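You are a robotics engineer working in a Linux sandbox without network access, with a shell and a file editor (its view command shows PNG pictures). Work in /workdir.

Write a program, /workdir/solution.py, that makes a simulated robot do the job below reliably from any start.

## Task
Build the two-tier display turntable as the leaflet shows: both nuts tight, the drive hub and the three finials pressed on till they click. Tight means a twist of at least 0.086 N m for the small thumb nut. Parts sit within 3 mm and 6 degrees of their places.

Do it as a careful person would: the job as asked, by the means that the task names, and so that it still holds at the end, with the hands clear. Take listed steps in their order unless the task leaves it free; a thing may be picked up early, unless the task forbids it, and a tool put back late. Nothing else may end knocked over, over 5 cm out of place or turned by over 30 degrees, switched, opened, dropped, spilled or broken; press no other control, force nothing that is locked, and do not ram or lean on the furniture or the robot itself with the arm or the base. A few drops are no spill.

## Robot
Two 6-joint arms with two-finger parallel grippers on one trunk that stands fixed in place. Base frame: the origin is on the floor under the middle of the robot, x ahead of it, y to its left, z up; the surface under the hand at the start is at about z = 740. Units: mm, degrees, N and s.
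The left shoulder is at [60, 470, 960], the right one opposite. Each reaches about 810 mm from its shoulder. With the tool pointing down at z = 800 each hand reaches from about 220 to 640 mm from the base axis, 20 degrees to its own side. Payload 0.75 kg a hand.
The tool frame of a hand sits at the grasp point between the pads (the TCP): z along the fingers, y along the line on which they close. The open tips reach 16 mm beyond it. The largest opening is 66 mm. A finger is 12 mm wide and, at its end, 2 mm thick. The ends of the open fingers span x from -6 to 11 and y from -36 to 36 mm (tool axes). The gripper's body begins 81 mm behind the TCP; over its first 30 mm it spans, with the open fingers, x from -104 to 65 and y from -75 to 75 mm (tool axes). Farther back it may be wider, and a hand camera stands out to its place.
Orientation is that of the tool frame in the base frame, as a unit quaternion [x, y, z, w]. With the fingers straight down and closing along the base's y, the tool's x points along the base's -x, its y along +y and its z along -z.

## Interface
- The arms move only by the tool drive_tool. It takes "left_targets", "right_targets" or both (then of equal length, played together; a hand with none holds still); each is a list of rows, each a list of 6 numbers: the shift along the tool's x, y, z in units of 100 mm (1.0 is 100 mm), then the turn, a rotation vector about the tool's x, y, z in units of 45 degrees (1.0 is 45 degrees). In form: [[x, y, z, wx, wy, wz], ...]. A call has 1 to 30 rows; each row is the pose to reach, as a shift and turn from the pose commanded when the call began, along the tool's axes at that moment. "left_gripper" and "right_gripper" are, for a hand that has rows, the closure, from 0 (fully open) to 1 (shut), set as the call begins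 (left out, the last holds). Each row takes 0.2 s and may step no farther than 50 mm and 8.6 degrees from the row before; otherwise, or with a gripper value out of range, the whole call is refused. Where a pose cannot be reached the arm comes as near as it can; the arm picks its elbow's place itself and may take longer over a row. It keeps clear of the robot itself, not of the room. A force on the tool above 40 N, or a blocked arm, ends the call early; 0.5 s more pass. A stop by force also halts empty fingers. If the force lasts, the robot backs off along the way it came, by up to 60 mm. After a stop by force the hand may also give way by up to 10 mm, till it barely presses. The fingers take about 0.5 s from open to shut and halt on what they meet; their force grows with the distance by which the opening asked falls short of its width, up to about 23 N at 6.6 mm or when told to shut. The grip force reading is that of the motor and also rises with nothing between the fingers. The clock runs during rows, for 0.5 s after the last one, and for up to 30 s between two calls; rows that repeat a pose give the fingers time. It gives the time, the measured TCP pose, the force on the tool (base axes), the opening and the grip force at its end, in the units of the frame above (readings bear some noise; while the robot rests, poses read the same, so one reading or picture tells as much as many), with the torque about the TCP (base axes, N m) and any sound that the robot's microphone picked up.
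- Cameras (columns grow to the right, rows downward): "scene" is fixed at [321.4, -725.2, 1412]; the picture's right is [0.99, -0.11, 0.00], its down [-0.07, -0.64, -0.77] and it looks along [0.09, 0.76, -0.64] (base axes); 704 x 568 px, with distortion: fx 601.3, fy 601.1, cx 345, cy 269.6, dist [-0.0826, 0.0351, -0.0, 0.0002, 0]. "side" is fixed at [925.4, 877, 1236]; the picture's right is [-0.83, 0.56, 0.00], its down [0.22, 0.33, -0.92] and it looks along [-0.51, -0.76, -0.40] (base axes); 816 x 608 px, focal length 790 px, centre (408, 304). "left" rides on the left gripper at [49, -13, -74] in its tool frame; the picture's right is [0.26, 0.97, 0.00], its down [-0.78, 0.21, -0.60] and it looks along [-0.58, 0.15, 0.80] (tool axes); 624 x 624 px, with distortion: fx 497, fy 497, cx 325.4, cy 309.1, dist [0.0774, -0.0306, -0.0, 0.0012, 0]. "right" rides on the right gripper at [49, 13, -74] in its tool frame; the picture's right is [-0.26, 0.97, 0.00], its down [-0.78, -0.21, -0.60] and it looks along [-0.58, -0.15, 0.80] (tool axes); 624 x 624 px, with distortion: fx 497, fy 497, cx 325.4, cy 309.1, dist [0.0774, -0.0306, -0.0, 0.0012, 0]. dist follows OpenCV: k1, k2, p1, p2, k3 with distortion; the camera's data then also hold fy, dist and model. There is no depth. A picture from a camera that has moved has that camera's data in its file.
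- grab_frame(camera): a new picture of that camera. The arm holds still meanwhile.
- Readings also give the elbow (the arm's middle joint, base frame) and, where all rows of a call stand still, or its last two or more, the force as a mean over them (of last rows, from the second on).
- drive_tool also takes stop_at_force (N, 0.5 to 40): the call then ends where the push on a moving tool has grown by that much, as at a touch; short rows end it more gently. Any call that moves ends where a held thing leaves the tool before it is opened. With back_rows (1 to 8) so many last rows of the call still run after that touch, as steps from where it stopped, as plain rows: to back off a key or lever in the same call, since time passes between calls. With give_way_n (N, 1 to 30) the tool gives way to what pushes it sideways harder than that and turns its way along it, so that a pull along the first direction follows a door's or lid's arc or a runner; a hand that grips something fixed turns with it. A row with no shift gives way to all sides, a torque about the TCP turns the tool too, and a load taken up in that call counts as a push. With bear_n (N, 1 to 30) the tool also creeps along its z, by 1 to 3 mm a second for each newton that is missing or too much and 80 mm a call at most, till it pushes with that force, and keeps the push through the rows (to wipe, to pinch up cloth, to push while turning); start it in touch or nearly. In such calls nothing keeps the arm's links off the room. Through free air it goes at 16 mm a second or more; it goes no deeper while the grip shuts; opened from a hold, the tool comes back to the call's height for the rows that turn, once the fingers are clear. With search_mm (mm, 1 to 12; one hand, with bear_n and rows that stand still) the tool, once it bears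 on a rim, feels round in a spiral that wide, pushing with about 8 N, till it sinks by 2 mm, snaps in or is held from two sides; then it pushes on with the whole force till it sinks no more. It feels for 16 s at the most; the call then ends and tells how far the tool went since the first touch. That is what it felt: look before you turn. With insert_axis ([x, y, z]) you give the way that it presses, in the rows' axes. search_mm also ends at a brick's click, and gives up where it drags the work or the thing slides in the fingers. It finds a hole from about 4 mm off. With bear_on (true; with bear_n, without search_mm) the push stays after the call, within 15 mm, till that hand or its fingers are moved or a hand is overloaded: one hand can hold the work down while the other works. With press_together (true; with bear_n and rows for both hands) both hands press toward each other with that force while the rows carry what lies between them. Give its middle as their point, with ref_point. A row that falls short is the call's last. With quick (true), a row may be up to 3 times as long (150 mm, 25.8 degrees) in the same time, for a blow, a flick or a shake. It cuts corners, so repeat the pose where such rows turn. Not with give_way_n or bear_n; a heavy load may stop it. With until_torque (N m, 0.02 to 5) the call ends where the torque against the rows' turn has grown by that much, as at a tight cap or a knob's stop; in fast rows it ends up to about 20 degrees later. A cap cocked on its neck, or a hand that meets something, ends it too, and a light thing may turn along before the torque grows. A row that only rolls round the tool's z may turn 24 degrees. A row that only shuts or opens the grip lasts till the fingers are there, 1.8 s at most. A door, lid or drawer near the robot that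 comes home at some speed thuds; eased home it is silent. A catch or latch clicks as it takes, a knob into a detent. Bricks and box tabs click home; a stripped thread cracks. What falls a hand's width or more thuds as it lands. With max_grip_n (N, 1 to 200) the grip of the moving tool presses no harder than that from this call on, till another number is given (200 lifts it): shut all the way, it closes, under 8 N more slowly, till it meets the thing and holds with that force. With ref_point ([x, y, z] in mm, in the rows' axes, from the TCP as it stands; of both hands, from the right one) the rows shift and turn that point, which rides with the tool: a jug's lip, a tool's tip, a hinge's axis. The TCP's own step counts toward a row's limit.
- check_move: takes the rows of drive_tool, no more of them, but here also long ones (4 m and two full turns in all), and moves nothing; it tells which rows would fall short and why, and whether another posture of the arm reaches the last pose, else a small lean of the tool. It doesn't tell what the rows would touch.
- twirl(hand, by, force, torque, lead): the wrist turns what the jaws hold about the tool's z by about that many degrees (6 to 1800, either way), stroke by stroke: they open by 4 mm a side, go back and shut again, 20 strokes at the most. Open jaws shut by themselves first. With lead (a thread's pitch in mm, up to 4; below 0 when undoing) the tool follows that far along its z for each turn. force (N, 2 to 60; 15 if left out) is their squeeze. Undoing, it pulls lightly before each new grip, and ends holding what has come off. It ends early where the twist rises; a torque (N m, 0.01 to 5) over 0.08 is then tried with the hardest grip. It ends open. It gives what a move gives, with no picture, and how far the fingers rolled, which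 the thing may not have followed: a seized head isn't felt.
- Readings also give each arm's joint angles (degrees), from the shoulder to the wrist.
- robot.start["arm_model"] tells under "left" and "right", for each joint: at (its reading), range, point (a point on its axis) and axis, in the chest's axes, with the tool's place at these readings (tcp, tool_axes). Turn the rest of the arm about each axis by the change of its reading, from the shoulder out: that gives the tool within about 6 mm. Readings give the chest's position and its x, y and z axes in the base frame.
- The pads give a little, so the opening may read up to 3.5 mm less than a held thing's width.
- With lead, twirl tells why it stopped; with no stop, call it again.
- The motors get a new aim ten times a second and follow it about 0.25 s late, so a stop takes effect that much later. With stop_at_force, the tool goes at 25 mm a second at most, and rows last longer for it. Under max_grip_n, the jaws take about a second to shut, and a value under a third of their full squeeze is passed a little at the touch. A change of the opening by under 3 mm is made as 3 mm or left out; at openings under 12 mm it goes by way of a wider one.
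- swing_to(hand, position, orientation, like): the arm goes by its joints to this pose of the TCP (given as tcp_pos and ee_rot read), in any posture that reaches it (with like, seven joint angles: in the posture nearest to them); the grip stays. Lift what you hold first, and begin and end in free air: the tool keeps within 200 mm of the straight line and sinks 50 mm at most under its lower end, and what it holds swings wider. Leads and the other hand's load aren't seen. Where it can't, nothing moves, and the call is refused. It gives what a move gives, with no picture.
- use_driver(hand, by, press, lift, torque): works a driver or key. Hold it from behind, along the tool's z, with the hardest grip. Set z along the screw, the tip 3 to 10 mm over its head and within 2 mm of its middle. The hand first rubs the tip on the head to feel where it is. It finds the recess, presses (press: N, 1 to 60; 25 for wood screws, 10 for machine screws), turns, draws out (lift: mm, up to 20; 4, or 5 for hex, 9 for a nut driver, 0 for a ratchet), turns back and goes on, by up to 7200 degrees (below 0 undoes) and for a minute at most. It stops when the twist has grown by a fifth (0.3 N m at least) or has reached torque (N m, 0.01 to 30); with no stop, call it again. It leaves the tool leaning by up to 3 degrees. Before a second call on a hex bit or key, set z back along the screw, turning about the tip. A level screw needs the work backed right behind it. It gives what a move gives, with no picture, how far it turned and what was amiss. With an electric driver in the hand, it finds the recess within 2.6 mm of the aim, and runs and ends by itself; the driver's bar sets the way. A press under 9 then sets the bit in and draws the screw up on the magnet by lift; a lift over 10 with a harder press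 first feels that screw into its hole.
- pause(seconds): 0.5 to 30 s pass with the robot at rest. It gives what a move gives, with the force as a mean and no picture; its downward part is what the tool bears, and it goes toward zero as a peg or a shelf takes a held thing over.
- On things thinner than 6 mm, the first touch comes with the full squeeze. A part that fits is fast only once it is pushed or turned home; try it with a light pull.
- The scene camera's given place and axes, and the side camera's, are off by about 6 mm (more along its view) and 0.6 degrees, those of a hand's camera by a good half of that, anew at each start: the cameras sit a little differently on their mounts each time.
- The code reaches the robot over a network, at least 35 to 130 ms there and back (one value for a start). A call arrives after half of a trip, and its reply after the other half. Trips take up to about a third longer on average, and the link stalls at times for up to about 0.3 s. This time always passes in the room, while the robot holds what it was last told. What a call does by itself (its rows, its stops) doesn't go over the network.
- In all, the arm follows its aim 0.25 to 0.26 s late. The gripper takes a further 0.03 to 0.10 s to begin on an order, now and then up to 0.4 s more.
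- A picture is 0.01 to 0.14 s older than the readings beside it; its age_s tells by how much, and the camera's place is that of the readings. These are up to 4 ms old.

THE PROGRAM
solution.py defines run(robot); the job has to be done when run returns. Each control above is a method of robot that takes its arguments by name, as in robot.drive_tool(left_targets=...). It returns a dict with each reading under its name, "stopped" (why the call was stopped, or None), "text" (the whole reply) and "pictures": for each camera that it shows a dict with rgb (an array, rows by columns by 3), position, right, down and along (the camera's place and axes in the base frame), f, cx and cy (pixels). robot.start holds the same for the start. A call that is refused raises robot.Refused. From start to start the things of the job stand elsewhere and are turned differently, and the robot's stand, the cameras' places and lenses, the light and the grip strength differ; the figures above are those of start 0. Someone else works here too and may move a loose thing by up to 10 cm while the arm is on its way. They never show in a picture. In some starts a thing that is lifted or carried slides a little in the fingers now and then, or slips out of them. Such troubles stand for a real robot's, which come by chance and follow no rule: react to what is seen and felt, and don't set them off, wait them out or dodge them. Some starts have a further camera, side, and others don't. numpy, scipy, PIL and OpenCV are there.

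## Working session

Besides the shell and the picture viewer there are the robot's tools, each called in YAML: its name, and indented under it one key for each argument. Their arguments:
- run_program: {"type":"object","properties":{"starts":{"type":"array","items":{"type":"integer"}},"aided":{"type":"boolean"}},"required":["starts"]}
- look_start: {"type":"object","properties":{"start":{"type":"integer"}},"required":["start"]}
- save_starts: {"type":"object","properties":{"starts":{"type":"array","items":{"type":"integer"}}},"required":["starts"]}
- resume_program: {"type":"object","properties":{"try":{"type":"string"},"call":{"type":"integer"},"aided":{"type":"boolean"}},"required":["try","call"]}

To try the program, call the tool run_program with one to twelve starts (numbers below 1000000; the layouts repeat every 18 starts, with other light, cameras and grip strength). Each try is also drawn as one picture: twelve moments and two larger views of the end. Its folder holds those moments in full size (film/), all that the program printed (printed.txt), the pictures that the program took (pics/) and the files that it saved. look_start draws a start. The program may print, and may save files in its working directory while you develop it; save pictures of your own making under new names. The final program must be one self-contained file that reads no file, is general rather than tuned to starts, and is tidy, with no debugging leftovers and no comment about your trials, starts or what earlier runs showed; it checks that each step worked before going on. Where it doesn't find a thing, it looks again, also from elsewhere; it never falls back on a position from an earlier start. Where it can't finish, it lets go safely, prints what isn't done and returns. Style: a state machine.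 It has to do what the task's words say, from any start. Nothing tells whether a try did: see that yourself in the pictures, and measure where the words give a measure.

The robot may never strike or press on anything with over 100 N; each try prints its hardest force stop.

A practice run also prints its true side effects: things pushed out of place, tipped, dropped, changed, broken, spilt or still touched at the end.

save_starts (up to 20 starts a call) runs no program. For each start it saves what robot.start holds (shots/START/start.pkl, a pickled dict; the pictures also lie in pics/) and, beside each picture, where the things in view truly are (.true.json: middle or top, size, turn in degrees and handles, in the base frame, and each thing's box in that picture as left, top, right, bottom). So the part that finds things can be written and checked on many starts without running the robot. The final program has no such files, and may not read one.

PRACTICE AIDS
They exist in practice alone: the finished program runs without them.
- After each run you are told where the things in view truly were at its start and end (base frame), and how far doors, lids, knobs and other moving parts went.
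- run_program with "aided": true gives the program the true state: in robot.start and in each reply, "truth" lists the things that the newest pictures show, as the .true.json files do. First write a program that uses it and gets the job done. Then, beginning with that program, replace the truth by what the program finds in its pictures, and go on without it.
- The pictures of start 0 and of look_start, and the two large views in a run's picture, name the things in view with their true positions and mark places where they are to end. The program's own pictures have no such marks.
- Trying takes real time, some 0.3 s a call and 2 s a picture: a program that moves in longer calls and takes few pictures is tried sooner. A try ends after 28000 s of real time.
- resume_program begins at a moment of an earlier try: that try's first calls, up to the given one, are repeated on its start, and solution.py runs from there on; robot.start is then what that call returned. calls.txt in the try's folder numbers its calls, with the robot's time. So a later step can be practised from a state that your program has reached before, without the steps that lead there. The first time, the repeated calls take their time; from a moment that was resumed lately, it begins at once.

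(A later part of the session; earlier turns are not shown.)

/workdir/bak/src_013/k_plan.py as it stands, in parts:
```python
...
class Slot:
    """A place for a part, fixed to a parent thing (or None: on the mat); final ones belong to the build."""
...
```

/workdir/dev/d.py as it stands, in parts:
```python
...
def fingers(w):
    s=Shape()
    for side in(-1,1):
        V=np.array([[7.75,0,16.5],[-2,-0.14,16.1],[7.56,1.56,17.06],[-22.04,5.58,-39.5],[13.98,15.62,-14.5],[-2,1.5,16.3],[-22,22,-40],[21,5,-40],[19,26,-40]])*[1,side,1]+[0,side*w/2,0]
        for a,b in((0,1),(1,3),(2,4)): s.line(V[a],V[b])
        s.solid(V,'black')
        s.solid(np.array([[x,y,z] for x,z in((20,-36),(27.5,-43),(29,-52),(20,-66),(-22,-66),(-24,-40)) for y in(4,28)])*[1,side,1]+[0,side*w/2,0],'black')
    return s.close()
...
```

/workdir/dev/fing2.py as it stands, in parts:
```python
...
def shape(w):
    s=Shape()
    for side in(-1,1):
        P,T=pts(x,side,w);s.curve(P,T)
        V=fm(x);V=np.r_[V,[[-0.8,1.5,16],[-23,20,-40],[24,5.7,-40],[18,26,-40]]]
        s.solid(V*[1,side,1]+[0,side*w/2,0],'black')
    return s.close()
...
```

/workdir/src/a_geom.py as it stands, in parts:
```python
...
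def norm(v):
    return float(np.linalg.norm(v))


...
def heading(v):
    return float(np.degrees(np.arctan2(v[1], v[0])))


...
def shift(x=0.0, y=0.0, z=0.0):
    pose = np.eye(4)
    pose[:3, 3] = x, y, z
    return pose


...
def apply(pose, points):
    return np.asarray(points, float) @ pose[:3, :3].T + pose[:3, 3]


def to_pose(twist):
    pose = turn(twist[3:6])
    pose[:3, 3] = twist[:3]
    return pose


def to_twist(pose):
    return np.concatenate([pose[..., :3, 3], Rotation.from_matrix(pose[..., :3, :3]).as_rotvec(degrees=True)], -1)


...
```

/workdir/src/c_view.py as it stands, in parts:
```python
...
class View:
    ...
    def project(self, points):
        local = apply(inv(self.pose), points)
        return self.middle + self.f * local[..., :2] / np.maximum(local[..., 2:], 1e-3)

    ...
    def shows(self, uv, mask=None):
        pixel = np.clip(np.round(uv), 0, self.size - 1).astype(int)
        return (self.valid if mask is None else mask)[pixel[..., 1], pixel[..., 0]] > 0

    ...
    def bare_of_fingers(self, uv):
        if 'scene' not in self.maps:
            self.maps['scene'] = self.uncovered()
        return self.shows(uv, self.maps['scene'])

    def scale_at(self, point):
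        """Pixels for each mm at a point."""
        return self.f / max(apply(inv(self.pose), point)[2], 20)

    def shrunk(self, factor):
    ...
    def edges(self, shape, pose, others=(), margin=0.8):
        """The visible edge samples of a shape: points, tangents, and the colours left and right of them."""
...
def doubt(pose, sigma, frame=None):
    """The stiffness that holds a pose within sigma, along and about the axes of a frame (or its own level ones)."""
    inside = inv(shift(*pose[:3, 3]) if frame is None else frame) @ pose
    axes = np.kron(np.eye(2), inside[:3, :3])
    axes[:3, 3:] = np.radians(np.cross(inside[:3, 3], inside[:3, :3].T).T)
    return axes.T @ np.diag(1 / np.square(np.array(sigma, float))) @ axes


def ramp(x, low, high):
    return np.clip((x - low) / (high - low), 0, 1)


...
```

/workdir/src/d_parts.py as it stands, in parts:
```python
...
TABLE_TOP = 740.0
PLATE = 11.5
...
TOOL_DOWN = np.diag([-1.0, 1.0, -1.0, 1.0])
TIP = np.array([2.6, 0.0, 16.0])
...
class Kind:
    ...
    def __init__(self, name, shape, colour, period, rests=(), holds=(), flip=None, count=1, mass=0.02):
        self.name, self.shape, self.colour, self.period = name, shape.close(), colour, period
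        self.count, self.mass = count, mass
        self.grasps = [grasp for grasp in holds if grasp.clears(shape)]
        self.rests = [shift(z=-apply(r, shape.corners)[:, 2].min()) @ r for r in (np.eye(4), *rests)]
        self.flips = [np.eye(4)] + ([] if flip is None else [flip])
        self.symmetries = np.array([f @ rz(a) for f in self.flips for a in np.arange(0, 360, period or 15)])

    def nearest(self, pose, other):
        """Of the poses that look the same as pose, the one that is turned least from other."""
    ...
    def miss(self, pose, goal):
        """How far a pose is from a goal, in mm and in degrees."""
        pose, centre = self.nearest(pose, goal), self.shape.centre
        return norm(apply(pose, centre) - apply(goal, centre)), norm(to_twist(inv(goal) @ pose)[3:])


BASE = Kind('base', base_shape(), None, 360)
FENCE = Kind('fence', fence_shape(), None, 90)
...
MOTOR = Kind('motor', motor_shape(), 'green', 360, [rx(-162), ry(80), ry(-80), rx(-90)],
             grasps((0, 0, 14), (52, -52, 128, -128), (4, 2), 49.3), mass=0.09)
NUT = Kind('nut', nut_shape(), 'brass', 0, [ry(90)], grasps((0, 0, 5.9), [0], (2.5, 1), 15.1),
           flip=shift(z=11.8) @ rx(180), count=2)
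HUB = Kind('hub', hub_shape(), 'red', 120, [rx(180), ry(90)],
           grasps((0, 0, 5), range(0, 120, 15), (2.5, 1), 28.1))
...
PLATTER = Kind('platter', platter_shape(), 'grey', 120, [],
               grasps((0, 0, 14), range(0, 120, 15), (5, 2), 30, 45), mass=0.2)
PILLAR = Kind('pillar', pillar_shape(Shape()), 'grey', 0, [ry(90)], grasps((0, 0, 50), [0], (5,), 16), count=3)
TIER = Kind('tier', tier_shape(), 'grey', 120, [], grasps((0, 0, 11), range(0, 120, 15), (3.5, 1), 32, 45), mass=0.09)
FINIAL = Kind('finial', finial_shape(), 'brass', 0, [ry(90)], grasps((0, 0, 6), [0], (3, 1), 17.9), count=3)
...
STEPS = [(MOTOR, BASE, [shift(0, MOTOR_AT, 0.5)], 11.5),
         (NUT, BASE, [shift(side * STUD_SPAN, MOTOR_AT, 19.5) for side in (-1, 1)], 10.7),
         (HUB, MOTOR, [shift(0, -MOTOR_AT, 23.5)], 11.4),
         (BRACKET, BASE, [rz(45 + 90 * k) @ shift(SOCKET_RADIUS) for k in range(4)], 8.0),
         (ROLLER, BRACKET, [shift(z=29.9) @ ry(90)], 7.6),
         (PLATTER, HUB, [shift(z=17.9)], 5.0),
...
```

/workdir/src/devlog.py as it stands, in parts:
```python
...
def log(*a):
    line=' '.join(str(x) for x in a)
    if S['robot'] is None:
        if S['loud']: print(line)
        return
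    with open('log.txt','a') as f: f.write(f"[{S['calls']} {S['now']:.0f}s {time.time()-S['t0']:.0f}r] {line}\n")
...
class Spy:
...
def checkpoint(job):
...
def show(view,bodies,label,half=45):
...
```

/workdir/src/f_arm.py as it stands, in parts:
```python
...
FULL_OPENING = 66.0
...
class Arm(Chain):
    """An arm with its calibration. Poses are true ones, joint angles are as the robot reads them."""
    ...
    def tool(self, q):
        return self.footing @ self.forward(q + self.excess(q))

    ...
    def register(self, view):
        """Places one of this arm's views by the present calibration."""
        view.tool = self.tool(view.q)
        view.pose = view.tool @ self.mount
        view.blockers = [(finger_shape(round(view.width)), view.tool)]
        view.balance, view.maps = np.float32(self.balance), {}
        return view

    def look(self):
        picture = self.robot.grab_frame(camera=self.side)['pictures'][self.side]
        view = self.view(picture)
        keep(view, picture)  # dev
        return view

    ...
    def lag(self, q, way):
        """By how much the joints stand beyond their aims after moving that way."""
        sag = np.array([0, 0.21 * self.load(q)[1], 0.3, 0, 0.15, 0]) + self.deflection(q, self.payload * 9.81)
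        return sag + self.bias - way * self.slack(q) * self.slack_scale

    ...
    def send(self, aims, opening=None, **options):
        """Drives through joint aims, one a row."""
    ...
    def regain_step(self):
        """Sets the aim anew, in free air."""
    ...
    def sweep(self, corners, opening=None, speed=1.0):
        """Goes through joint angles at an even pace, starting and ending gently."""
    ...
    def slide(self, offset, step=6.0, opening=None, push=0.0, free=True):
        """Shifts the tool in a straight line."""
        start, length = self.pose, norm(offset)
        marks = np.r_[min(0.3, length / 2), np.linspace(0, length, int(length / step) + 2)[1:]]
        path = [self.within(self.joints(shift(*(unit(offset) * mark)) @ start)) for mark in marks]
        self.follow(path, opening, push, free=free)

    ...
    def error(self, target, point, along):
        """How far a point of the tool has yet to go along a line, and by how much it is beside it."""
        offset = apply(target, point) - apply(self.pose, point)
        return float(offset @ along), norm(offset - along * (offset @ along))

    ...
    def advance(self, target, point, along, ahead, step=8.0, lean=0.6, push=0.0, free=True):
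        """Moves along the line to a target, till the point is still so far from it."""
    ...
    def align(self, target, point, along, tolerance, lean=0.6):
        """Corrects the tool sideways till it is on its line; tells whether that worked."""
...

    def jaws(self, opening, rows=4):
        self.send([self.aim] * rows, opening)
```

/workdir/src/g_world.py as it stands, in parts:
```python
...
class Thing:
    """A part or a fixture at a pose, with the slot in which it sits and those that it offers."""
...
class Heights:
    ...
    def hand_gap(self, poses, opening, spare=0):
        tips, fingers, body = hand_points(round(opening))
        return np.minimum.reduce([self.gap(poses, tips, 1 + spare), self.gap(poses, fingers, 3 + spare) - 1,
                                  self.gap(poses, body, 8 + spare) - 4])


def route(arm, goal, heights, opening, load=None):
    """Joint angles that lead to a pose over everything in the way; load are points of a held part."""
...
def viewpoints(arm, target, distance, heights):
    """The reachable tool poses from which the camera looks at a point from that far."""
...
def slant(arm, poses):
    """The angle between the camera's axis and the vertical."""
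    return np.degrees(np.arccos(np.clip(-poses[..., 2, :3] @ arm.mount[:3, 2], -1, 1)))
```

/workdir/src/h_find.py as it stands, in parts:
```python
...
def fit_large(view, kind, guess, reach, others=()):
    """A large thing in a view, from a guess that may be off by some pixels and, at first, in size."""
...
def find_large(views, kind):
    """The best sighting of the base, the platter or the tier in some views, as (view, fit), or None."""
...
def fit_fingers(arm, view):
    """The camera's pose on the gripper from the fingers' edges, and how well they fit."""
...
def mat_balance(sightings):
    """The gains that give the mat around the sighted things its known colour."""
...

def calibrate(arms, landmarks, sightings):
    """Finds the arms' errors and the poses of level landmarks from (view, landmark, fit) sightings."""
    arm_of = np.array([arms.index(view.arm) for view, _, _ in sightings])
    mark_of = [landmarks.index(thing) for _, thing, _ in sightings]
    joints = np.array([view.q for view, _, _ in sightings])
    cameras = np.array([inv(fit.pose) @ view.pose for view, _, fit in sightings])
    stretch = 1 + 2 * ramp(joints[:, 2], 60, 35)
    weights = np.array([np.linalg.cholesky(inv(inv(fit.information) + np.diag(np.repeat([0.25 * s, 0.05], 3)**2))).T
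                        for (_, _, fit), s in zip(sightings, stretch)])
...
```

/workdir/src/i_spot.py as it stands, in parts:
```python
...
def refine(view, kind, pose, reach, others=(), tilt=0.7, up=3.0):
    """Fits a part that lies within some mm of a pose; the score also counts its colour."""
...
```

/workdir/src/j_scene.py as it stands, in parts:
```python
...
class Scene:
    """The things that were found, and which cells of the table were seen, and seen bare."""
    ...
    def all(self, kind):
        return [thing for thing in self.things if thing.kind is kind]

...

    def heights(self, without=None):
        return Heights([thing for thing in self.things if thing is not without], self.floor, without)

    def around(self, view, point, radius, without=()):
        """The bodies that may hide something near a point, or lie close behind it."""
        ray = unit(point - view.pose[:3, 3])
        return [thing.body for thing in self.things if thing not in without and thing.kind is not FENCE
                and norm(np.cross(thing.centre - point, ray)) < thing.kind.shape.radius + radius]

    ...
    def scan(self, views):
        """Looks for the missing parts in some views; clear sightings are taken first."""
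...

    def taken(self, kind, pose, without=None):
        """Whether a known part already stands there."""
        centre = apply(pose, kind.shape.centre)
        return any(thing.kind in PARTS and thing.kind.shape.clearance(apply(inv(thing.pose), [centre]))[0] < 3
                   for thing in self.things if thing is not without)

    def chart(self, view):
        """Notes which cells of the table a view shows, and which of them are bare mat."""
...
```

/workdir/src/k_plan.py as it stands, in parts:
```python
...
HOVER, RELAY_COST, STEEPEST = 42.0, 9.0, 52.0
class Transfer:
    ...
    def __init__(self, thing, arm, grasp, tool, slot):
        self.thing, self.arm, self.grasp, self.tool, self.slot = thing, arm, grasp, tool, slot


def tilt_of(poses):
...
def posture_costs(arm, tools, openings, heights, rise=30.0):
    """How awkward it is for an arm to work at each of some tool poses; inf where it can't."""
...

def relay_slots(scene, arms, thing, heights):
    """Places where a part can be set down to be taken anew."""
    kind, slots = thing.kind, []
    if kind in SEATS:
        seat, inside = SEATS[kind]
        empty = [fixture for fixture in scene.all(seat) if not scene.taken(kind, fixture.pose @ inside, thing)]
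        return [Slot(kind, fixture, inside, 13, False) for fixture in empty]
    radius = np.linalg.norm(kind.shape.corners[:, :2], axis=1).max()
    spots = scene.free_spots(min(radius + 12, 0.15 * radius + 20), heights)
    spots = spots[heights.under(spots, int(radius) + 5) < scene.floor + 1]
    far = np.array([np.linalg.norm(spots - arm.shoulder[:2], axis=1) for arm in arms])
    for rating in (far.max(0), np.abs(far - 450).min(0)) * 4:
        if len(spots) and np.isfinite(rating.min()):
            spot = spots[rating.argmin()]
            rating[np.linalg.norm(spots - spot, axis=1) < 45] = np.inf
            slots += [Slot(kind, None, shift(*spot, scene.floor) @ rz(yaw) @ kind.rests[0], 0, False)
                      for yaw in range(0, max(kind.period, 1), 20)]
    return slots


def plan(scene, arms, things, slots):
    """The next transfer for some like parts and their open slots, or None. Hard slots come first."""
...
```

```bash
cd /workdir; cat > src/l_work.py <<'EOF'
from k_plan import *  # dev

# ---------------------------------------------------------------------------
# Moves that the states share
# ---------------------------------------------------------------------------


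class Workplace:
    """The two arms and the table. One arm works while the other one is parked."""

    def __init__(self, robot):
        self.arms = [Arm(robot, 'left'), Arm(robot, 'right')]
        self.scene, self.active = Scene(), None

    def travel(self, arm, pose, opening=None, carried=None):
        if self.active not in (None, arm):
            self.park(self.active)
        self.active = arm
        if not arm.in_step:
            arm.regain_step()
        load = carried and apply(carried.held, carried.thing.kind.skin)
        heights = self.scene.heights(carried and carried.thing)
        arm.sweep(route(arm, pose, heights, max(arm.width, opening or 0), load), opening, 0.7 if carried else 1.0)

    def park(self, arm):
        self.active = arm
        self.travel(arm, shift(350, -400 * arm.sign, 980) @ TOOL_DOWN, FULL_OPENING)
        self.active = None

    def look_at(self, arm, target, distance, wanted_slant=25):
        """A view of a point from about that far, or None where the arm can't get one."""
        heights = self.scene.heights()
        for reach in (distance, 1.2 * distance, 1.5 * distance, 0.8 * distance):
            poses = viewpoints(arm, target, reach, heights)
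            if len(poses):
                effort = np.abs(arm.joints(poses) - arm.q).max(1)
                cost = np.abs(slant(arm, poses) - wanted_slant) + 0.15 * effort
                self.travel(arm, poses[cost.argmin()], FULL_OPENING)
                return arm.look()
        return None

    def nearer_arm(self, point):
        return min(self.arms, key=lambda arm: norm(point - arm.shoulder) - 60 * (arm is self.active))

    def sweep_table(self, arm, offset=(0, 0), distance=350):
        """Views of an arm's half of the table."""
        for x, y in ((380, 590), (590, 590), (590, 350), (380, 350), (380, 110), (590, 110)):
            view = self.look_at(arm, np.array([x + offset[0], -(y + offset[1]) * arm.sign, TABLE_TOP]), distance)
            if view:
                yield view

    def circle_landmarks(self, arm, landmarks):
        """Views of some landmarks from postures that differ as much as can be."""
        heights = self.scene.heights()
        options = [(pose, thing, far) for thing in landmarks for far in (190, 250, 320, 400)
                   for pose in viewpoints(arm, thing.centre, far, heights) if slant(arm, pose) < 58]
        joints = arm.joints(np.array([pose for pose, _, _ in options]))
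        worth = np.array([(1 if thing.kind is BASE else 0.6) * 250 / max(far, 250) for _, thing, far in options])
        worth *= (0.5 + 0.5 * ramp(joints[:, 2], 35, 55)) * (np.abs(joints[:, 5]) < 120)
        chosen = [int(worth.argmax())]
        while len(chosen) < 8:
            apart = np.linalg.norm((joints[:, None] - joints[chosen]) * [3, 2, 1, 2, 1, 1], axis=2)
            chosen.append(int((apart.min(1) * worth).argmax()))
        while chosen:
            k = min(chosen, key=lambda k: np.abs(joints[k] - arm.q).max())
            chosen.remove(k)
            self.travel(arm, options[k][0], FULL_OPENING)
            yield arm.look()
EOF
cat > src/m_job.py <<'EOF'
from l_work import *  # dev

# ---------------------------------------------------------------------------
# The job, as a state machine
# ---------------------------------------------------------------------------

PRESSED = (HUB, FINIAL)


class Job(Workplace):
    """Each state is a method that returns the next state, or None at the end."""

    def __init__(self, robot):
        super().__init__(robot)
        self.views, self.move = [], None

    def survey(self):
        """Looks over the table, and finds where each camera sits from the fingers."""
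        for arm in self.arms:
            self.park(arm)
        for arm in self.arms:
            views = list(self.sweep_table(arm))
            mounts = sorted((fit_fingers(arm, view) for view in views), key=lambda found: -found[1])
            change = np.median([to_twist(mount @ inv(arm.listed_mount)) for mount, _ in mounts[:5]], axis=0)
            arm.mount = arm.finger_mount = to_pose(change) @ arm.listed_mount
            self.views += [arm.register(view) for view in views]
        return self.calibrate

    def calibrate(self):
        """Finds the errors of the arms from views of the base and the upper tier."""
        sightings = []
        for kind in (BASE, TIER):
            view, fit = find_large(self.views, kind)
            sightings.append((view, Thing(kind, fit.pose), fit))
        base, tier = landmarks = [thing for _, thing, _ in sightings]
        for arm in self.arms[::-1]:
            self.views += self.circle_landmarks(arm, landmarks)
        for reach in (90, 12):
            sightings = sight_landmarks(self.views, landmarks, reach)
            for arm in self.arms:
                arm.balance = mat_balance([sighting for sighting in sightings if sighting[0].arm is arm])
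            adjust(self.arms, landmarks, sightings)
            for view in self.views:
                view.arm.register(view)
        base.slot = Slot(BASE, None, base.pose, 0)
        self.scene.things, self.scene.floor = [base, Thing(FENCE, base.pose), tier], base.pose[2, 3] - PLATE
        return self.take_stock

    def take_stock(self):
        self.scene.scan(self.views)
        for view in self.views:
            self.scene.chart(view)
        self.views = []
        return self.choose

    def choose(self):
        """Takes up the first step of the leaflet that is not done."""
        checkpoint(self)  # dev
        for kind, *_ in STEPS:
            if kind in self.skip: continue  # dev
            slots = self.scene.open_slots(kind)
            if slots:
                loose = self.scene.loose(kind)
                self.move = plan(self.scene, self.arms, loose, slots) if loose else None
                return self.approach if self.move else None
        return None
    skip = ()  # dev

    def approach(self):
        """Hovers over the part and looks whether it still lies as planned."""
        move, arm, thing = self.move, self.move.arm, self.move.thing
        opening = widest_opening(self.scene.heights(thing), move.tool, move.grasp.width)
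        self.travel(arm, move.tool @ shift(z=-HOVER), opening)
        expected = thing.pose
        if not self.scene.relocate(arm.look(), thing):
            return None
        distance, angle = thing.kind.miss(thing.pose, expected)
        if distance > 5 or angle > 8:
            return self.choose
        move.tool = thing.kind.nearest(thing.pose, expected) @ inv(expected) @ move.tool
        return self.grip

    def grip(self):
        move, arm, thing = self.move, self.move.arm, self.move.thing
        along = move.tool[:3, 2]
        tips = apply(move.tool, TIP) @ along
        above = tips - (apply(thing.pose, thing.kind.shape.corners) @ along).min()
        arm.advance(move.tool, TIP, along, min(above + 5, 25))
        arm.align(move.tool, TIP, along, 0.7)
        arm.advance(move.tool, TIP, along, 3)
        arm.advance(move.tool, TIP, along, 0)
        log('grip at', arm.error(move.tool, TIP, along))  # dev
        arm.jaws(0)
        log('gripped', arm.width, move.grasp.width, arm.error(move.tool, TIP, along))  # dev
        move.held = inv(arm.pose) @ thing.pose
        arm.payload = thing.kind.mass
        arm.slide(30 * UP)
        log('lifted', arm.width, to_twist(arm.pose @ move.held @ inv(thing.pose)))  # dev
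        return self.carry

    def carry(self):
        move, arm, thing = self.move, self.move.arm, self.move.thing
        goal = best_goal(arm, move, self.scene.heights(thing))
        self.travel(arm, shift(z=move.slot.entry + 14) @ goal @ inv(move.held), carried=move)
        move.goal = goal
        return self.aim

    def aim(self):
        move, arm, thing = self.move, self.move.arm, self.move.thing
        view = arm.look()
        fit = fit_held(view, thing.kind, view.tool @ move.held)
        log('held', round(fit.score, 2), to_twist(inv(view.tool) @ thing.kind.nearest(fit.pose, view.tool @ move.held) @ inv(move.held)))  # dev
        move.held = inv(view.tool) @ thing.kind.nearest(fit.pose, view.tool @ move.held)
        thing.pose = view.tool @ move.held
        self.scene.anchor(view, move.slot, thing)
        move.goal = thing.kind.nearest(move.slot.pose, move.goal)
        return self.insert

    def insert(self):
        move, arm, thing = self.move, self.move.arm, self.move.thing
        target, point = move.goal @ inv(move.held), move.held[:3, 3]
        arm.advance(target, point, -UP, move.slot.entry + 5)
        arm.align(target, point, -UP, 0.3)
        arm.advance(target, point, -UP, move.slot.entry + 1.5)
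        arm.align(target, point, -UP, 0.3)
        show(arm.look(), [(thing.kind.shape, arm.pose @ move.held), move.slot.parent.body] if move.slot.parent else [], 'entry')  # dev
        arm.advance(target, point, -UP, 0, step=2, push=2, free=False)
        log('inserted', arm.error(target, point, -UP))  # dev
        show(arm.look(), [(thing.kind.shape, arm.pose @ move.held), move.slot.parent.body] if move.slot.parent else [], 'in')  # dev
        return self.release

    def release(self):
        move, arm, thing = self.move, self.move.arm, self.move.thing
        thing.pose = arm.pose @ move.held
        arm.payload = 0.0
        arm.relax(widest_opening(self.scene.heights(thing), arm.pose, move.grasp.width))
        arm.slide(-arm.pose[:3, 2] * HOVER)
        return self.check

    def check(self):
        move, arm, thing = self.move, self.move.arm, self.move.thing
        view = arm.look()
        self.scene.anchor(view, move.slot, thing)
        self.scene.relocate(view, thing)
        log('check', thing.kind.miss(thing.pose, move.slot.pose), to_twist(inv(move.slot.pose) @ thing.kind.nearest(thing.pose, move.slot.pose)))  # dev
        thing.slot = move.slot if move.slot.final else None
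        return self.choose


def run(robot):
    state = Job(robot).survey
    while state:
        state = state()
EOF
python - <<'EOF'
def sub(f,a,b,n=1):
    s=open(f).read();assert a in s,(f,a);open(f,'w').write(s.replace(a,b) if n==0 else s.replace(a,b,n))
sub('src/h_find.py','def calibrate(arms','''def sight_landmarks(views, landmarks, reach):
    """The (view, landmark, fit) sightings of landmarks that lie within some pixels of where they are expected."""
    sightings = []
    for view in views:
        for thing in landmarks:
            if view.bare_of_fingers(view.project(thing.centre) + np.array([[0, 0], [0, -60]])).any():
                fit = fit_large(view, thing.kind, thing.pose, reach)
                if fit.score > 0.45 and fit.count > 0.25 * len(thing.kind.shape.edges):
                    fit.pose = thing.kind.nearest(fit.pose, thing.pose)
                    sightings.append((view, thing, fit))
    return sightings


def adjust(arms''')
sub('src/d_parts.py','''        self.count, self.mass = count, mass
''','''        self.count, self.mass, self.skin = count, mass, np.r_[shape.corners, shape.edges[::3, :3]]
''')
open('src/i_spot.py','a').write('''

def fit_held(view, kind, pose):
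    """Fits a part between the fingers, where it may have slid or swivelled."""
    scale = view.scale_at(apply(view.tool, TIP))
    coarse, fine, pivot = view.shrunk(1.5 / scale), view.shrunk(3.5 / scale), view.tool @ shift(*TIP - 4 * UP)
    best = None
    for pitch in (0, -10, 10, -25, 25):
        start = pivot @ ry(pitch) @ inv(pivot) @ pose
        stiffness = doubt(start, [6, 0.7, 6, 1.5, 8, 3], pivot)
        fit = coarse.fit(kind.shape, coarse.slide(kind.shape, start, 8)[0], stiffness, (3, 2, 1.3), (), start)
        fit = fine.fit(kind.shape, fit.pose, stiffness, (2.5, 1.5, 1.2), (), start)
        best = fit if best is None or fit.score > best.score + 0.03 else best
        if best.score > 0.55:
            break
    show(view, [(kind.shape, best.pose)], f'held {best.score:.2f}')  # dev
    return best
''')
sub('src/j_scene.py','''    def heights(self''','''    def loose(self, kind):
        return [thing for thing in self.all(kind) if thing.slot is None]

    def open_slots(self, kind):
        filled = [thing.slot for thing in self.things]
        return [slot for thing in self.things if thing.slot for slot in thing.slots
                if slot.kind is kind and slot not in filled]

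    def move(self, thing, pose):
        """Gives a thing a new pose; what sits on it goes along."""
        for other in self.things:
            if other.slot and other.slot.parent is thing:
                self.move(other, pose @ inv(thing.pose) @ other.pose)
        thing.pose = pose

    def heights(self''')
sub('src/j_scene.py','''    def taken(self''','''    def relocate(self, view, thing):
        """Refines the pose of a part from a close view; tells whether it shows there."""
        kind, others = thing.kind, self.around(view, thing.centre, thing.kind.shape.radius + 8, [thing])
        if kind in (PLATTER, TIER):
            fit = fit_large(view, kind, thing.pose, 30, others)
        else:
            fit = refine(view, kind, thing.pose, 6, others, 8 if kind is MOTOR else 1.5)
        show(view, [(kind.shape, fit.pose)] + others, f'relocate {kind.name} {fit.score:.2f}')  # dev
        log('relocate', kind.name, round(fit.score, 2), fit.count, to_twist(inv(thing.pose) @ kind.nearest(fit.pose, thing.pose)))  # dev
        if fit.score > 0.35:
            thing.pose = kind.nearest(fit.pose, thing.pose)
        return fit.score > 0.35

    def anchor(self, view, slot, without):
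        """Refines the pose of the large part that a slot rests on; tells whether it shows."""
        thing = slot.parent
        while slot.final and thing.kind not in (BASE, PLATTER, TIER):
            thing = thing.slot.parent
        if not slot.final:
            return True
        others = [other.body for other in self.things if other is not thing and (other.slot or other is without)]
        small = view.shrunk(2.2 / view.scale_at(slot.pose[:3, 3]))
        prior = thing.slot.pose @ rz(heading((inv(thing.slot.pose) @ thing.pose)[:, 0]) * (thing.kind is not BASE))
        stiffness = doubt(prior, [3, 3, 2, 0.3, 0.3, 1 if thing.kind is BASE else 5])
        fit = small.fit(thing.kind.shape, small.slide(thing.kind.shape, thing.pose, 8, others)[0], stiffness,
                        (3, 2, 1.3, 1.2), others, prior)
        show(view, [(thing.kind.shape, fit.pose)] + others, f'anchor {fit.score:.2f}')  # dev
        log('anchor', thing.kind.name, round(fit.score, 2), fit.count, to_twist(inv(thing.slot.pose) @ fit.pose))  # dev
        if fit.score > 0.4:
            self.move(thing, fit.pose)
        return fit.score > 0.4

    def taken(self''')
sub('src/k_plan.py','''        self.thing, self.arm, self.grasp, self.tool, self.slot = thing, arm, grasp, tool, slot
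''','''        self.thing, self.arm, self.grasp, self.tool, self.slot = thing, arm, grasp, tool, slot
        self.held = self.goal = None
''')
sub('src/k_plan.py','''def relay_slots(''','''def widest_opening(heights, tool, width):
    """How far the fingers can open around a part."""
    poses = np.array([tool @ shift(z=-back) for back in (0, 10, 20)])
    for spare in (14, 11, 8):
        if heights.hand_gap(poses, width + spare, 1).min() > 0.3:
            return min(width + spare, FULL_OPENING)
    return width + 6


def best_goal(arm, move, heights):
    """Of the poses in which a held part fills its slot, the one that suits the arm best, or None."""
    goals = move.slot.pose @ move.thing.kind.symmetries
    tools = goals @ inv(move.held)
    costs = posture_costs(arm, tools, np.full(len(tools), round(move.grasp.width + 6)), heights)
    costs += np.abs(arm.joints(tools) - arm.q).max(1) / 200
    return goals[costs.argmin()] if np.isfinite(costs.min()) else None


def relay_slots(''')
sub('src/f_arm.py','''    def jaws(self, opening, rows=4):
        self.send([self.aim] * rows, opening)
''','''    def jaws(self, opening):
        self.send([self.aim] * 4, opening)

    def relax(self, opening=None):
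        """Takes the push off without moving, then sets the fingers."""
        self.send([self.q - self.lag(self.q, 0)] * 2)
        if opening is not None:
            self.jaws(opening)
''')
EOF
cat > solution.py <<'EOF'
import os,sys
os.environ['OMP_NUM_THREADS']=os.environ['OPENBLAS_NUM_THREADS']='1'
sys.path.insert(0,'/workdir/src')
import devlog,m_job
from m_job import *
def run(robot):
    job=Job(devlog.Spy(robot));job.skip=[NUT,HUB,PLATTER,PILLAR,TIER,FINIAL];state=job.survey
    while state: state=state()
EOF
cd src; python -c "import m_job"
```

```text
(no output)
```

run_program:
  starts: [1,8,5]

```text
start 1: the program ran to its end; ended at 504 s after 339 calls; force stops 0; side effects: none; picture: runs/014_start1/film.png
truly, at the start (base frame, mm): green gear motor middle [310.0, 14.0, 767.0], turned 179.0 degrees; roller bracket middle [357.0, 77.0, 766.0], turned 162.0 degrees; orange roller middle [365.0, -65.0, 762.0], turned 6.0 degrees; roller bracket middle [295.0, 329.0, 766.0], turned -164.0 degrees; orange roller middle [365.0, -123.0, 762.0], turned 6.0 degrees; roller bracket middle [296.0, 425.0, 766.0], turned -82.0 degrees; orange roller middle [365.0, -181.0, 762.0], turned 6.0 degrees; roller bracket middle [344.0, 252.0, 766.0], turned -143.0 degrees; orange roller middle [365.0, -239.0, 762.0], turned 6.0 degrees; black platter middle [517.0, 432.0, 767.0], turned -13.0 degrees; pillar middle [505.0, -60.0, 788.0], turned -90.0 degrees; pillar middle [505.0, -110.0, 788.0], turned -90.0 degrees; pillar middle [505.0, -160.0, 788.0], turned -90.0 degrees; white upper tier middle [595.0, -220.0, 771.0], turned -90.0 degrees; small thumb nut middle [436.0, -326.0, 755.0], turned -45.0 degrees; small thumb nut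 middle [543.0, -317.0, 755.0], turned -23.0 degrees
truly, at the end (base frame, mm): green gear motor middle [489.0, 65.0, 779.0], turned -91.0 degrees; roller bracket middle [537.0, 42.0, 778.0], turned 135.0 degrees; orange roller middle [442.0, 139.0, 791.0], turned -135.0 degrees; roller bracket middle [538.0, 138.0, 778.0], turned -135.0 degrees; orange roller middle [539.0, 139.0, 791.0], turned 108.0 degrees; roller bracket middle [442.0, 138.0, 778.0], turned -45.0 degrees; orange roller middle [445.0, 47.0, 805.0], turned 70.0 degrees; roller bracket middle [444.0, 45.0, 781.0], turned -135.0 degrees; orange roller middle [538.0, 42.0, 791.0], turned 45.0 degrees; black platter middle [517.0, 432.0, 767.0], turned -13.0 degrees; pillar middle [505.0, -60.0, 788.0], turned -90.0 degrees; pillar middle [505.0, -110.0, 788.0], turned -90.0 degrees; pillar middle [505.0, -160.0, 788.0], turned -90.0 degrees; white upper tier middle [595.0, -220.0, 771.0], turned -90.0 degrees; small thumb nut middle [436.0, -326.0, 755.0], turned -45.0 degrees; small thumb nut middle [543.0, -317.0, 755.0], turned -23.0 degrees

start 8: the program ran to its end; ended at 461 s after 341 calls; force stops 0; side effects: none; picture: runs/014_start8/film.png
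truly, at the start (base frame, mm): green gear motor middle [590.0, 114.0, 767.0], turned -90.0 degrees; roller bracket middle [619.0, 384.0, 766.0], turned 107.0 degrees; orange roller middle [365.0, 135.0, 762.0], turned -170.0 degrees; roller bracket middle [364.0, 335.0, 766.0], turned 81.0 degrees; orange roller middle [365.0, 77.0, 762.0], turned -170.0 degrees; roller bracket middle [372.0, 516.0, 766.0], turned -170.0 degrees; orange roller middle [365.0, 19.0, 762.0], turned -170.0 degrees; roller bracket middle [352.0, 573.0, 766.0], turned -54.0 degrees; orange roller middle [365.0, -39.0, 762.0], turned -170.0 degrees; black platter middle [499.0, 676.0, 765.0], turned 98.0 degrees; pillar middle [505.0, 140.0, 788.0], turned -90.0 degrees; pillar middle [505.0, 90.0, 788.0], turned -90.0 degrees; pillar middle [505.0, 40.0, 788.0], turned -90.0 degrees; white upper tier middle [595.0, -20.0, 771.0], turned -90.0 degrees; small thumb nut middle [297.0, 305.0, 755.0], turned -16.0 degrees; small thumb nut middle [366.0, 178.0, 755.0], turned -127.0 degrees
truly, at the end (base frame, mm): green gear motor middle [490.0, 264.0, 781.0], turned -90.0 degrees; roller bracket middle [442.0, 241.0, 778.0], turned 45.0 degrees; orange roller middle [537.0, 338.0, 791.0], turned 66.0 degrees; roller bracket middle [442.0, 337.0, 778.0], turned 135.0 degrees; orange roller middle [442.0, 242.0, 791.0], turned 77.0 degrees; roller bracket middle [538.0, 242.0, 778.0], turned 135.0 degrees; orange roller middle [442.0, 337.0, 791.0], turned 83.0 degrees; roller bracket middle [538.0, 338.0, 778.0], turned -134.0 degrees; orange roller middle [539.0, 241.0, 791.0], turned -124.0 degrees; black platter middle [499.0, 676.0, 765.0], turned 98.0 degrees; pillar middle [505.0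, 140.0, 788.0], turned -90.0 degrees; pillar middle [505.0, 90.0, 788.0], turned -90.0 degrees; pillar middle [505.0, 40.0, 788.0], turned -90.0 degrees; white upper tier middle [595.0, -20.0, 771.0], turned -90.0 degrees; small thumb nut middle [297.0, 305.0, 755.0], turned -16.0 degrees; small thumb nut middle [366.0, 178.0, 755.0], turned -127.0 degrees

start 5: the program ran to its end; ended at 500 s after 326 calls; force stops 0; side effects: none; picture: runs/014_start5/film.png
truly, at the start (base frame, mm): green gear motor middle [658.0, 218.0, 767.0], turned -109.0 degrees; roller bracket middle [362.0, 123.0, 766.0], turned -180.0 degrees; orange roller middle [365.0, 35.0, 762.0], turned -176.0 degrees; roller bracket middle [361.0, 581.0, 766.0], turned 108.0 degrees; orange roller middle [365.0, -23.0, 762.0], turned -176.0 degrees; roller bracket middle [442.0, 311.0, 766.0], turned -23.0 degrees; orange roller middle [365.0, -81.0, 762.0], turned -176.0 degrees; roller bracket middle [326.0, 432.0, 766.0], turned 150.0 degrees; orange roller middle [365.0, -139.0, 762.0], turned -176.0 degrees; black platter middle [562.0, 517.0, 768.0], turned 34.0 degrees; pillar middle [505.0, 40.0, 788.0], turned -90.0 degrees; pillar middle [505.0, -10.0, 788.0], turned -90.0 degrees; pillar middle [505.0, -60.0, 788.0], turned -90.0 degrees; white upper tier middle [595.0, -120.0, 771.0], turned -90.0 degrees; small thumb nut middle [343.0, 184.0, 755.0], turned 15.0 degrees; small thumb nut middle [358.0, -176.0, 755.0], turned 52.0 degrees
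truly, at the end (base frame, mm): green gear motor middle [490.0, 165.0, 784.0], turned -91.0 degrees; roller bracket middle [442.0, 238.0, 778.0], turned 135.0 degrees; orange roller middle [538.0, 239.0, 791.0], turned 76.0 degrees; roller bracket middle [442.0, 142.0, 778.0], turned 45.0 degrees; orange roller middle [442.0, 142.0, 791.0], turned 80.0 degrees; roller bracket middle [539.0, 239.0, 778.0], turned -135.0 degrees; orange roller middle [539.0, 142.0, 791.0], turned -135.0 degrees; roller bracket middle [539.0, 142.0, 778.0], turned 135.0 degrees; orange roller middle [442.0, 238.0, 791.0], turned 45.0 degrees; black platter middle [562.0, 517.0, 768.0], turned 34.0 degrees; pillar middle [505.0, 40.0, 788.0], turned -90.0 degrees; pillar middle [505.0, -10.0, 788.0], turned -90.0 degrees; pillar middle [505.0, -60.0, 788.0], turned -90.0 degrees; white upper tier middle [595.0, -120.0, 771.0], turned -90.0 degrees; small thumb nut middle [343.0, 184.0, 755.0], turned 15.0 degrees; small thumb nut middle [358.0, -176.0, 755.0], turned 52.0 degrees
```

```bash
cd /workdir; grep -v "found\|patch\|large\|^ \[" runs/014_start1/log.txt | cut -c1-170 | sed -n '4,110p'
```

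```text
[65 134s 128r] relocate motor 0.56 333 [ 0.28  0.25  0.31  0.32 -0.13  0.11]
[66 136s 129r]    align 25.0 2.21 0.6
[67 137s 130r]    align 25.1 1.29 0.32
[68 138s 130r]    align 25.1 0.22 0.37
[70 141s 132r] grip at (0.07174699296756254, 2.623265499792876)
[71 143s 134r] gripped 48.1 49.3 (-0.13223397479628313, 1.976165438168677)
[72 145s 136r] lifted 48.1 [ 1.78 -1.52 29.83  0.04 -0.1   0.13]
[74 150s 143r] held 0.66 [ 0.2  -0.8  -0.36  0.06  0.18 -0.33]
[74 150s 143r] anchor base 0.75 356 [ 0.2  -0.02  0.3   0.05  0.11 -0.01]
[75 152s 144r]    align 15.9 1.25 0.09
[76 153s 146r]    align 15.7 1.08 0.31
[77 154s 147r]    align 16.5 0.65 0.29
[78 155s 148r]    align 16.2 1.43 0.42
[79 156s 148r]    align 15.9 1.38 0.51
[80 157s 150r]    align 15.8 1.81 0.47
[81 158s 151r]    align 16.5 2.02 0.69
[83 160s 153r]    align 14.3 1.73 0.39
[84 161s 154r]    align 13.3 1.03 0.42
[85 162s 155r]    align 13.5 0.52 0.28
[86 163s 156r]    align 16.5 1.9 0.49
[87 164s 157r]    align 19.5 2.55 0.55
[88 166s 158r]    align 19.7 1.42 0.29
[89 166s 159r]    align 19.7 1.42 0.29
[92 171s 164r] inserted (0.4076626035192703, 1.1804001247285958)
[97 176s 171r] anchor base 0.73 506 [-0.48  0.45 -0.24  0.05  0.08 -0.05]
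[97 176s 171r] relocate motor 0.62 280 [ 0.1   0.   -0.66 -0.58 -0.41 -0.31]
[97 176s 171r] check (0.4988743132762663, 0.5129250445527872) [-0.28  0.04  0.29 -0.05 -0.05 -0.51]
[97 176s 171r] plan bracket [354.  72. 773.] left to [534.  36. 767.] True costs 2.0 2.2 tilt 20
[99 179s 173r] relocate bracket 0.75 281 [-0.94  0.16  0.35 -0.05  0.36  0.03]
[100 181s 175r]    align 25.2 2.27 0.4
[101 182s 176r]    align 25.1 1.32 0.79
[102 183s 176r]    align 25.1 0.97 0.62
[103 184s 177r]    align 25.1 1.25 0.11
[104 185s 178r]    align 25.2 0.83 0.25
[105 186s 178r]    align 25.1 0.97 0.25
[106 187s 179r]    align 25.1 1.79 0.82
[109 191s 181r] grip at (-0.2301305703711764, 0.3927300343087269)
[110 192s 183r] gripped 17.3 18 (-0.2882696124014635, 0.49359552000580853)
[111 195s 185r] lifted 17.3 [ 3.1  -1.35 32.06  0.05 -0.11  0.27]
[113 198s 190r] held 0.74 [-0.44 -0.57  0.06 -0.27  0.44  0.02]
[113 198s 190r] anchor base 0.73 140 [-0.29  0.46 -0.23 -0.01  0.08 -0.12]
[114 199s 191r]    align 15.2 3.2 0.33
[115 200s 192r]    align 15.9 1.29 0.2
[116 201s 193r]    align 15.4 1.17 0.74
[117 202s 194r]    align 11.4 2.51 0.24
[118 203s 195r]    align 9.0 3.5 0.93
[119 204s 196r]    align 11.1 1.32 0.25
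[120 205s 197r]    align 8.6 0.46 0.17
[122 207s 199r]    align 12.4 1.35 0.76
[123 208s 200r]    align 11.3 1.51 0.41
[124 210s 201r]    align 9.6 1.34 0.37
[125 210s 202r]    align 8.1 1.6 0.31
[126 212s 203r]    align 8.2 1.08 0.35
[127 212s 204r]    align 8.2 0.96 0.35
[128 214s 205r]    align 8.2 1.13 0.38
[131 217s 210r] inserted (2.028097943694206, 0.5559009373128847)
[136 222s 216r] anchor base 0.77 151 [-0.33  0.5  -0.1  -0.    0.13 -0.12]
[136 222s 216r] relocate bracket 0.72 236 [-0.25 -0.17 -2.27 -0.36 -0.6   0.34]
[136 222s 216r] check (0.802320854014376, 0.4317440992633178) [ 0.81 -0.13 -0.32  0.22 -0.32  0.19]
[136 222s 216r] plan bracket [293. 325. 773.] left to [535. 132. 767.] True costs 0.2 0.4 tilt 5
[138 226s 220r] relocate bracket 0.74 299 [ 0.23 -0.26 -0.46  0.14 -0.12 -0.1 ]
[139 228s 221r]    align 25.2 0.88 0.1
[140 229s 222r]    align 25.0 0.47 0.26
[142 232s 223r] grip at (-0.4184411257738257, 1.35526549879379)
[143 233s 225r] gripped 23.2 24 (-0.35532007876584615, 1.0146122954457415)
[144 236s 227r] lifted 23.2 [ 4.34 -0.47 28.61  0.01 -0.25 -0.05]
[146 240s 233r] held 0.7 [-1.12  0.6  -0.72 -0.02 -0.39  0.4 ]
[146 240s 233r] anchor base 0.72 164 [-0.68  0.32 -0.14  0.08  0.1  -0.05]
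[147 242s 234r]    align 13.0 1.16 0.76
[148 242s 235r]    align 10.7 2.48 0.59
[149 244s 236r]    align 10.8 1.48 0.36
[150 245s 237r]    align 10.7 1.36 0.43
[151 246s 238r]    align 9.8 0.31 0.68
[152 247s 239r]    align 9.2 2.37 0.26
[153 248s 240r]    align 8.7 0.14 0.61
[154 249s 241r]    align 13.3 1.21 0.69
[155 250s 242r]    align 11.7 1.15 0.43
[156 251s 243r]    align 10.5 1.4 0.84
[157 252s 244r]    align 10.2 0.67 0.26
[158 253s 245r]    align 10.2 1.17 0.4
[159 254s 247r]    align 10.0 1.34 0.33
[160 255s 248r]    align 10.1 1.02 0.47
[163 258s 253r] inserted (0.5074989653415969, 1.6632620069591701)
[168 264s 259r] anchor base 0.71 182 [ 0.05 -0.12 -0.12  0.08  0.09 -0.28]
[168 264s 259r] relocate bracket 0.69 254 [ 0.66  0.09 -0.67  0.57 -0.29 -0.2 ]
[168 264s 259r] check (0.7145873887427308, 0.3255548075168652) [ 0.59 -0.48 -0.2   0.01 -0.32  0.07]
[168 264s 259r] plan bracket [342. 247. 773.] left to [438.  36. 768.] True costs 0.1 0.1 tilt 5
[170 267s 262r] relocate bracket 0.74 299 [-0.59 -0.02  0.16  0.11  0.28  0.55]
[171 268s 263r]    align 25.9 0.51 0.42
[173 271s 265r] grip at (0.6570267611588119, 0.34224707295476947)
[174 273s 266r] gripped 23.2 24 (0.23698224322626027, 0.21775031135252035)
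[175 275s 268r] lifted 23.2 [-4.83  6.05 28.76  0.36  0.24  0.2 ]
[177 278s 273r] held 0.7 [-0.25  0.01 -0.46 -0.26 -0.05  0.03]
[177 278s 273r] anchor base 0.76 192 [ 0.3  -0.18  0.46  0.08  0.02 -0.3 ]
[178 280s 274r]    align 13.7 2.29 0.48
[179 281s 275r]    align 11.8 0.14 0.33
[180 282s 277r]    align 8.7 2.82 0.59
[181 283s 278r]    align 8.9 0.26 0.37
[183 285s 281r] inserted (0.003876309985344051, 0.46332263725709927)
[188 291s 287r] anchor base 0.75 235 [-0.13  0.09  0.21  0.1   0.06 -0.36]
[188 291s 287r] relocate bracket 0.68 254 [-0.    0.06 -0.34 -0.24 -0.15  0.32]
[188 291s 287r] check (0.12637115283283865, 0.5804768715534416) [-0.18  0.05 -0.11  0.31  0.46  0.19]
[188 291s 287r] plan bracket [295. 421. 772.] left to [439. 133. 768.] True costs 0.2 0.1 tilt 5
[190 295s 291r] relocate bracket 0.69 254 [-0.96  0.51  1.18  0.16  0.41  0.26]
[191 296s 291r]    align 25.1 1.21 0.23
[192 297s 292r]    align 25.1 0.22 0.17
[194 300s 294r] grip at (0.03509135093353008, 1.4495974279710282)
```

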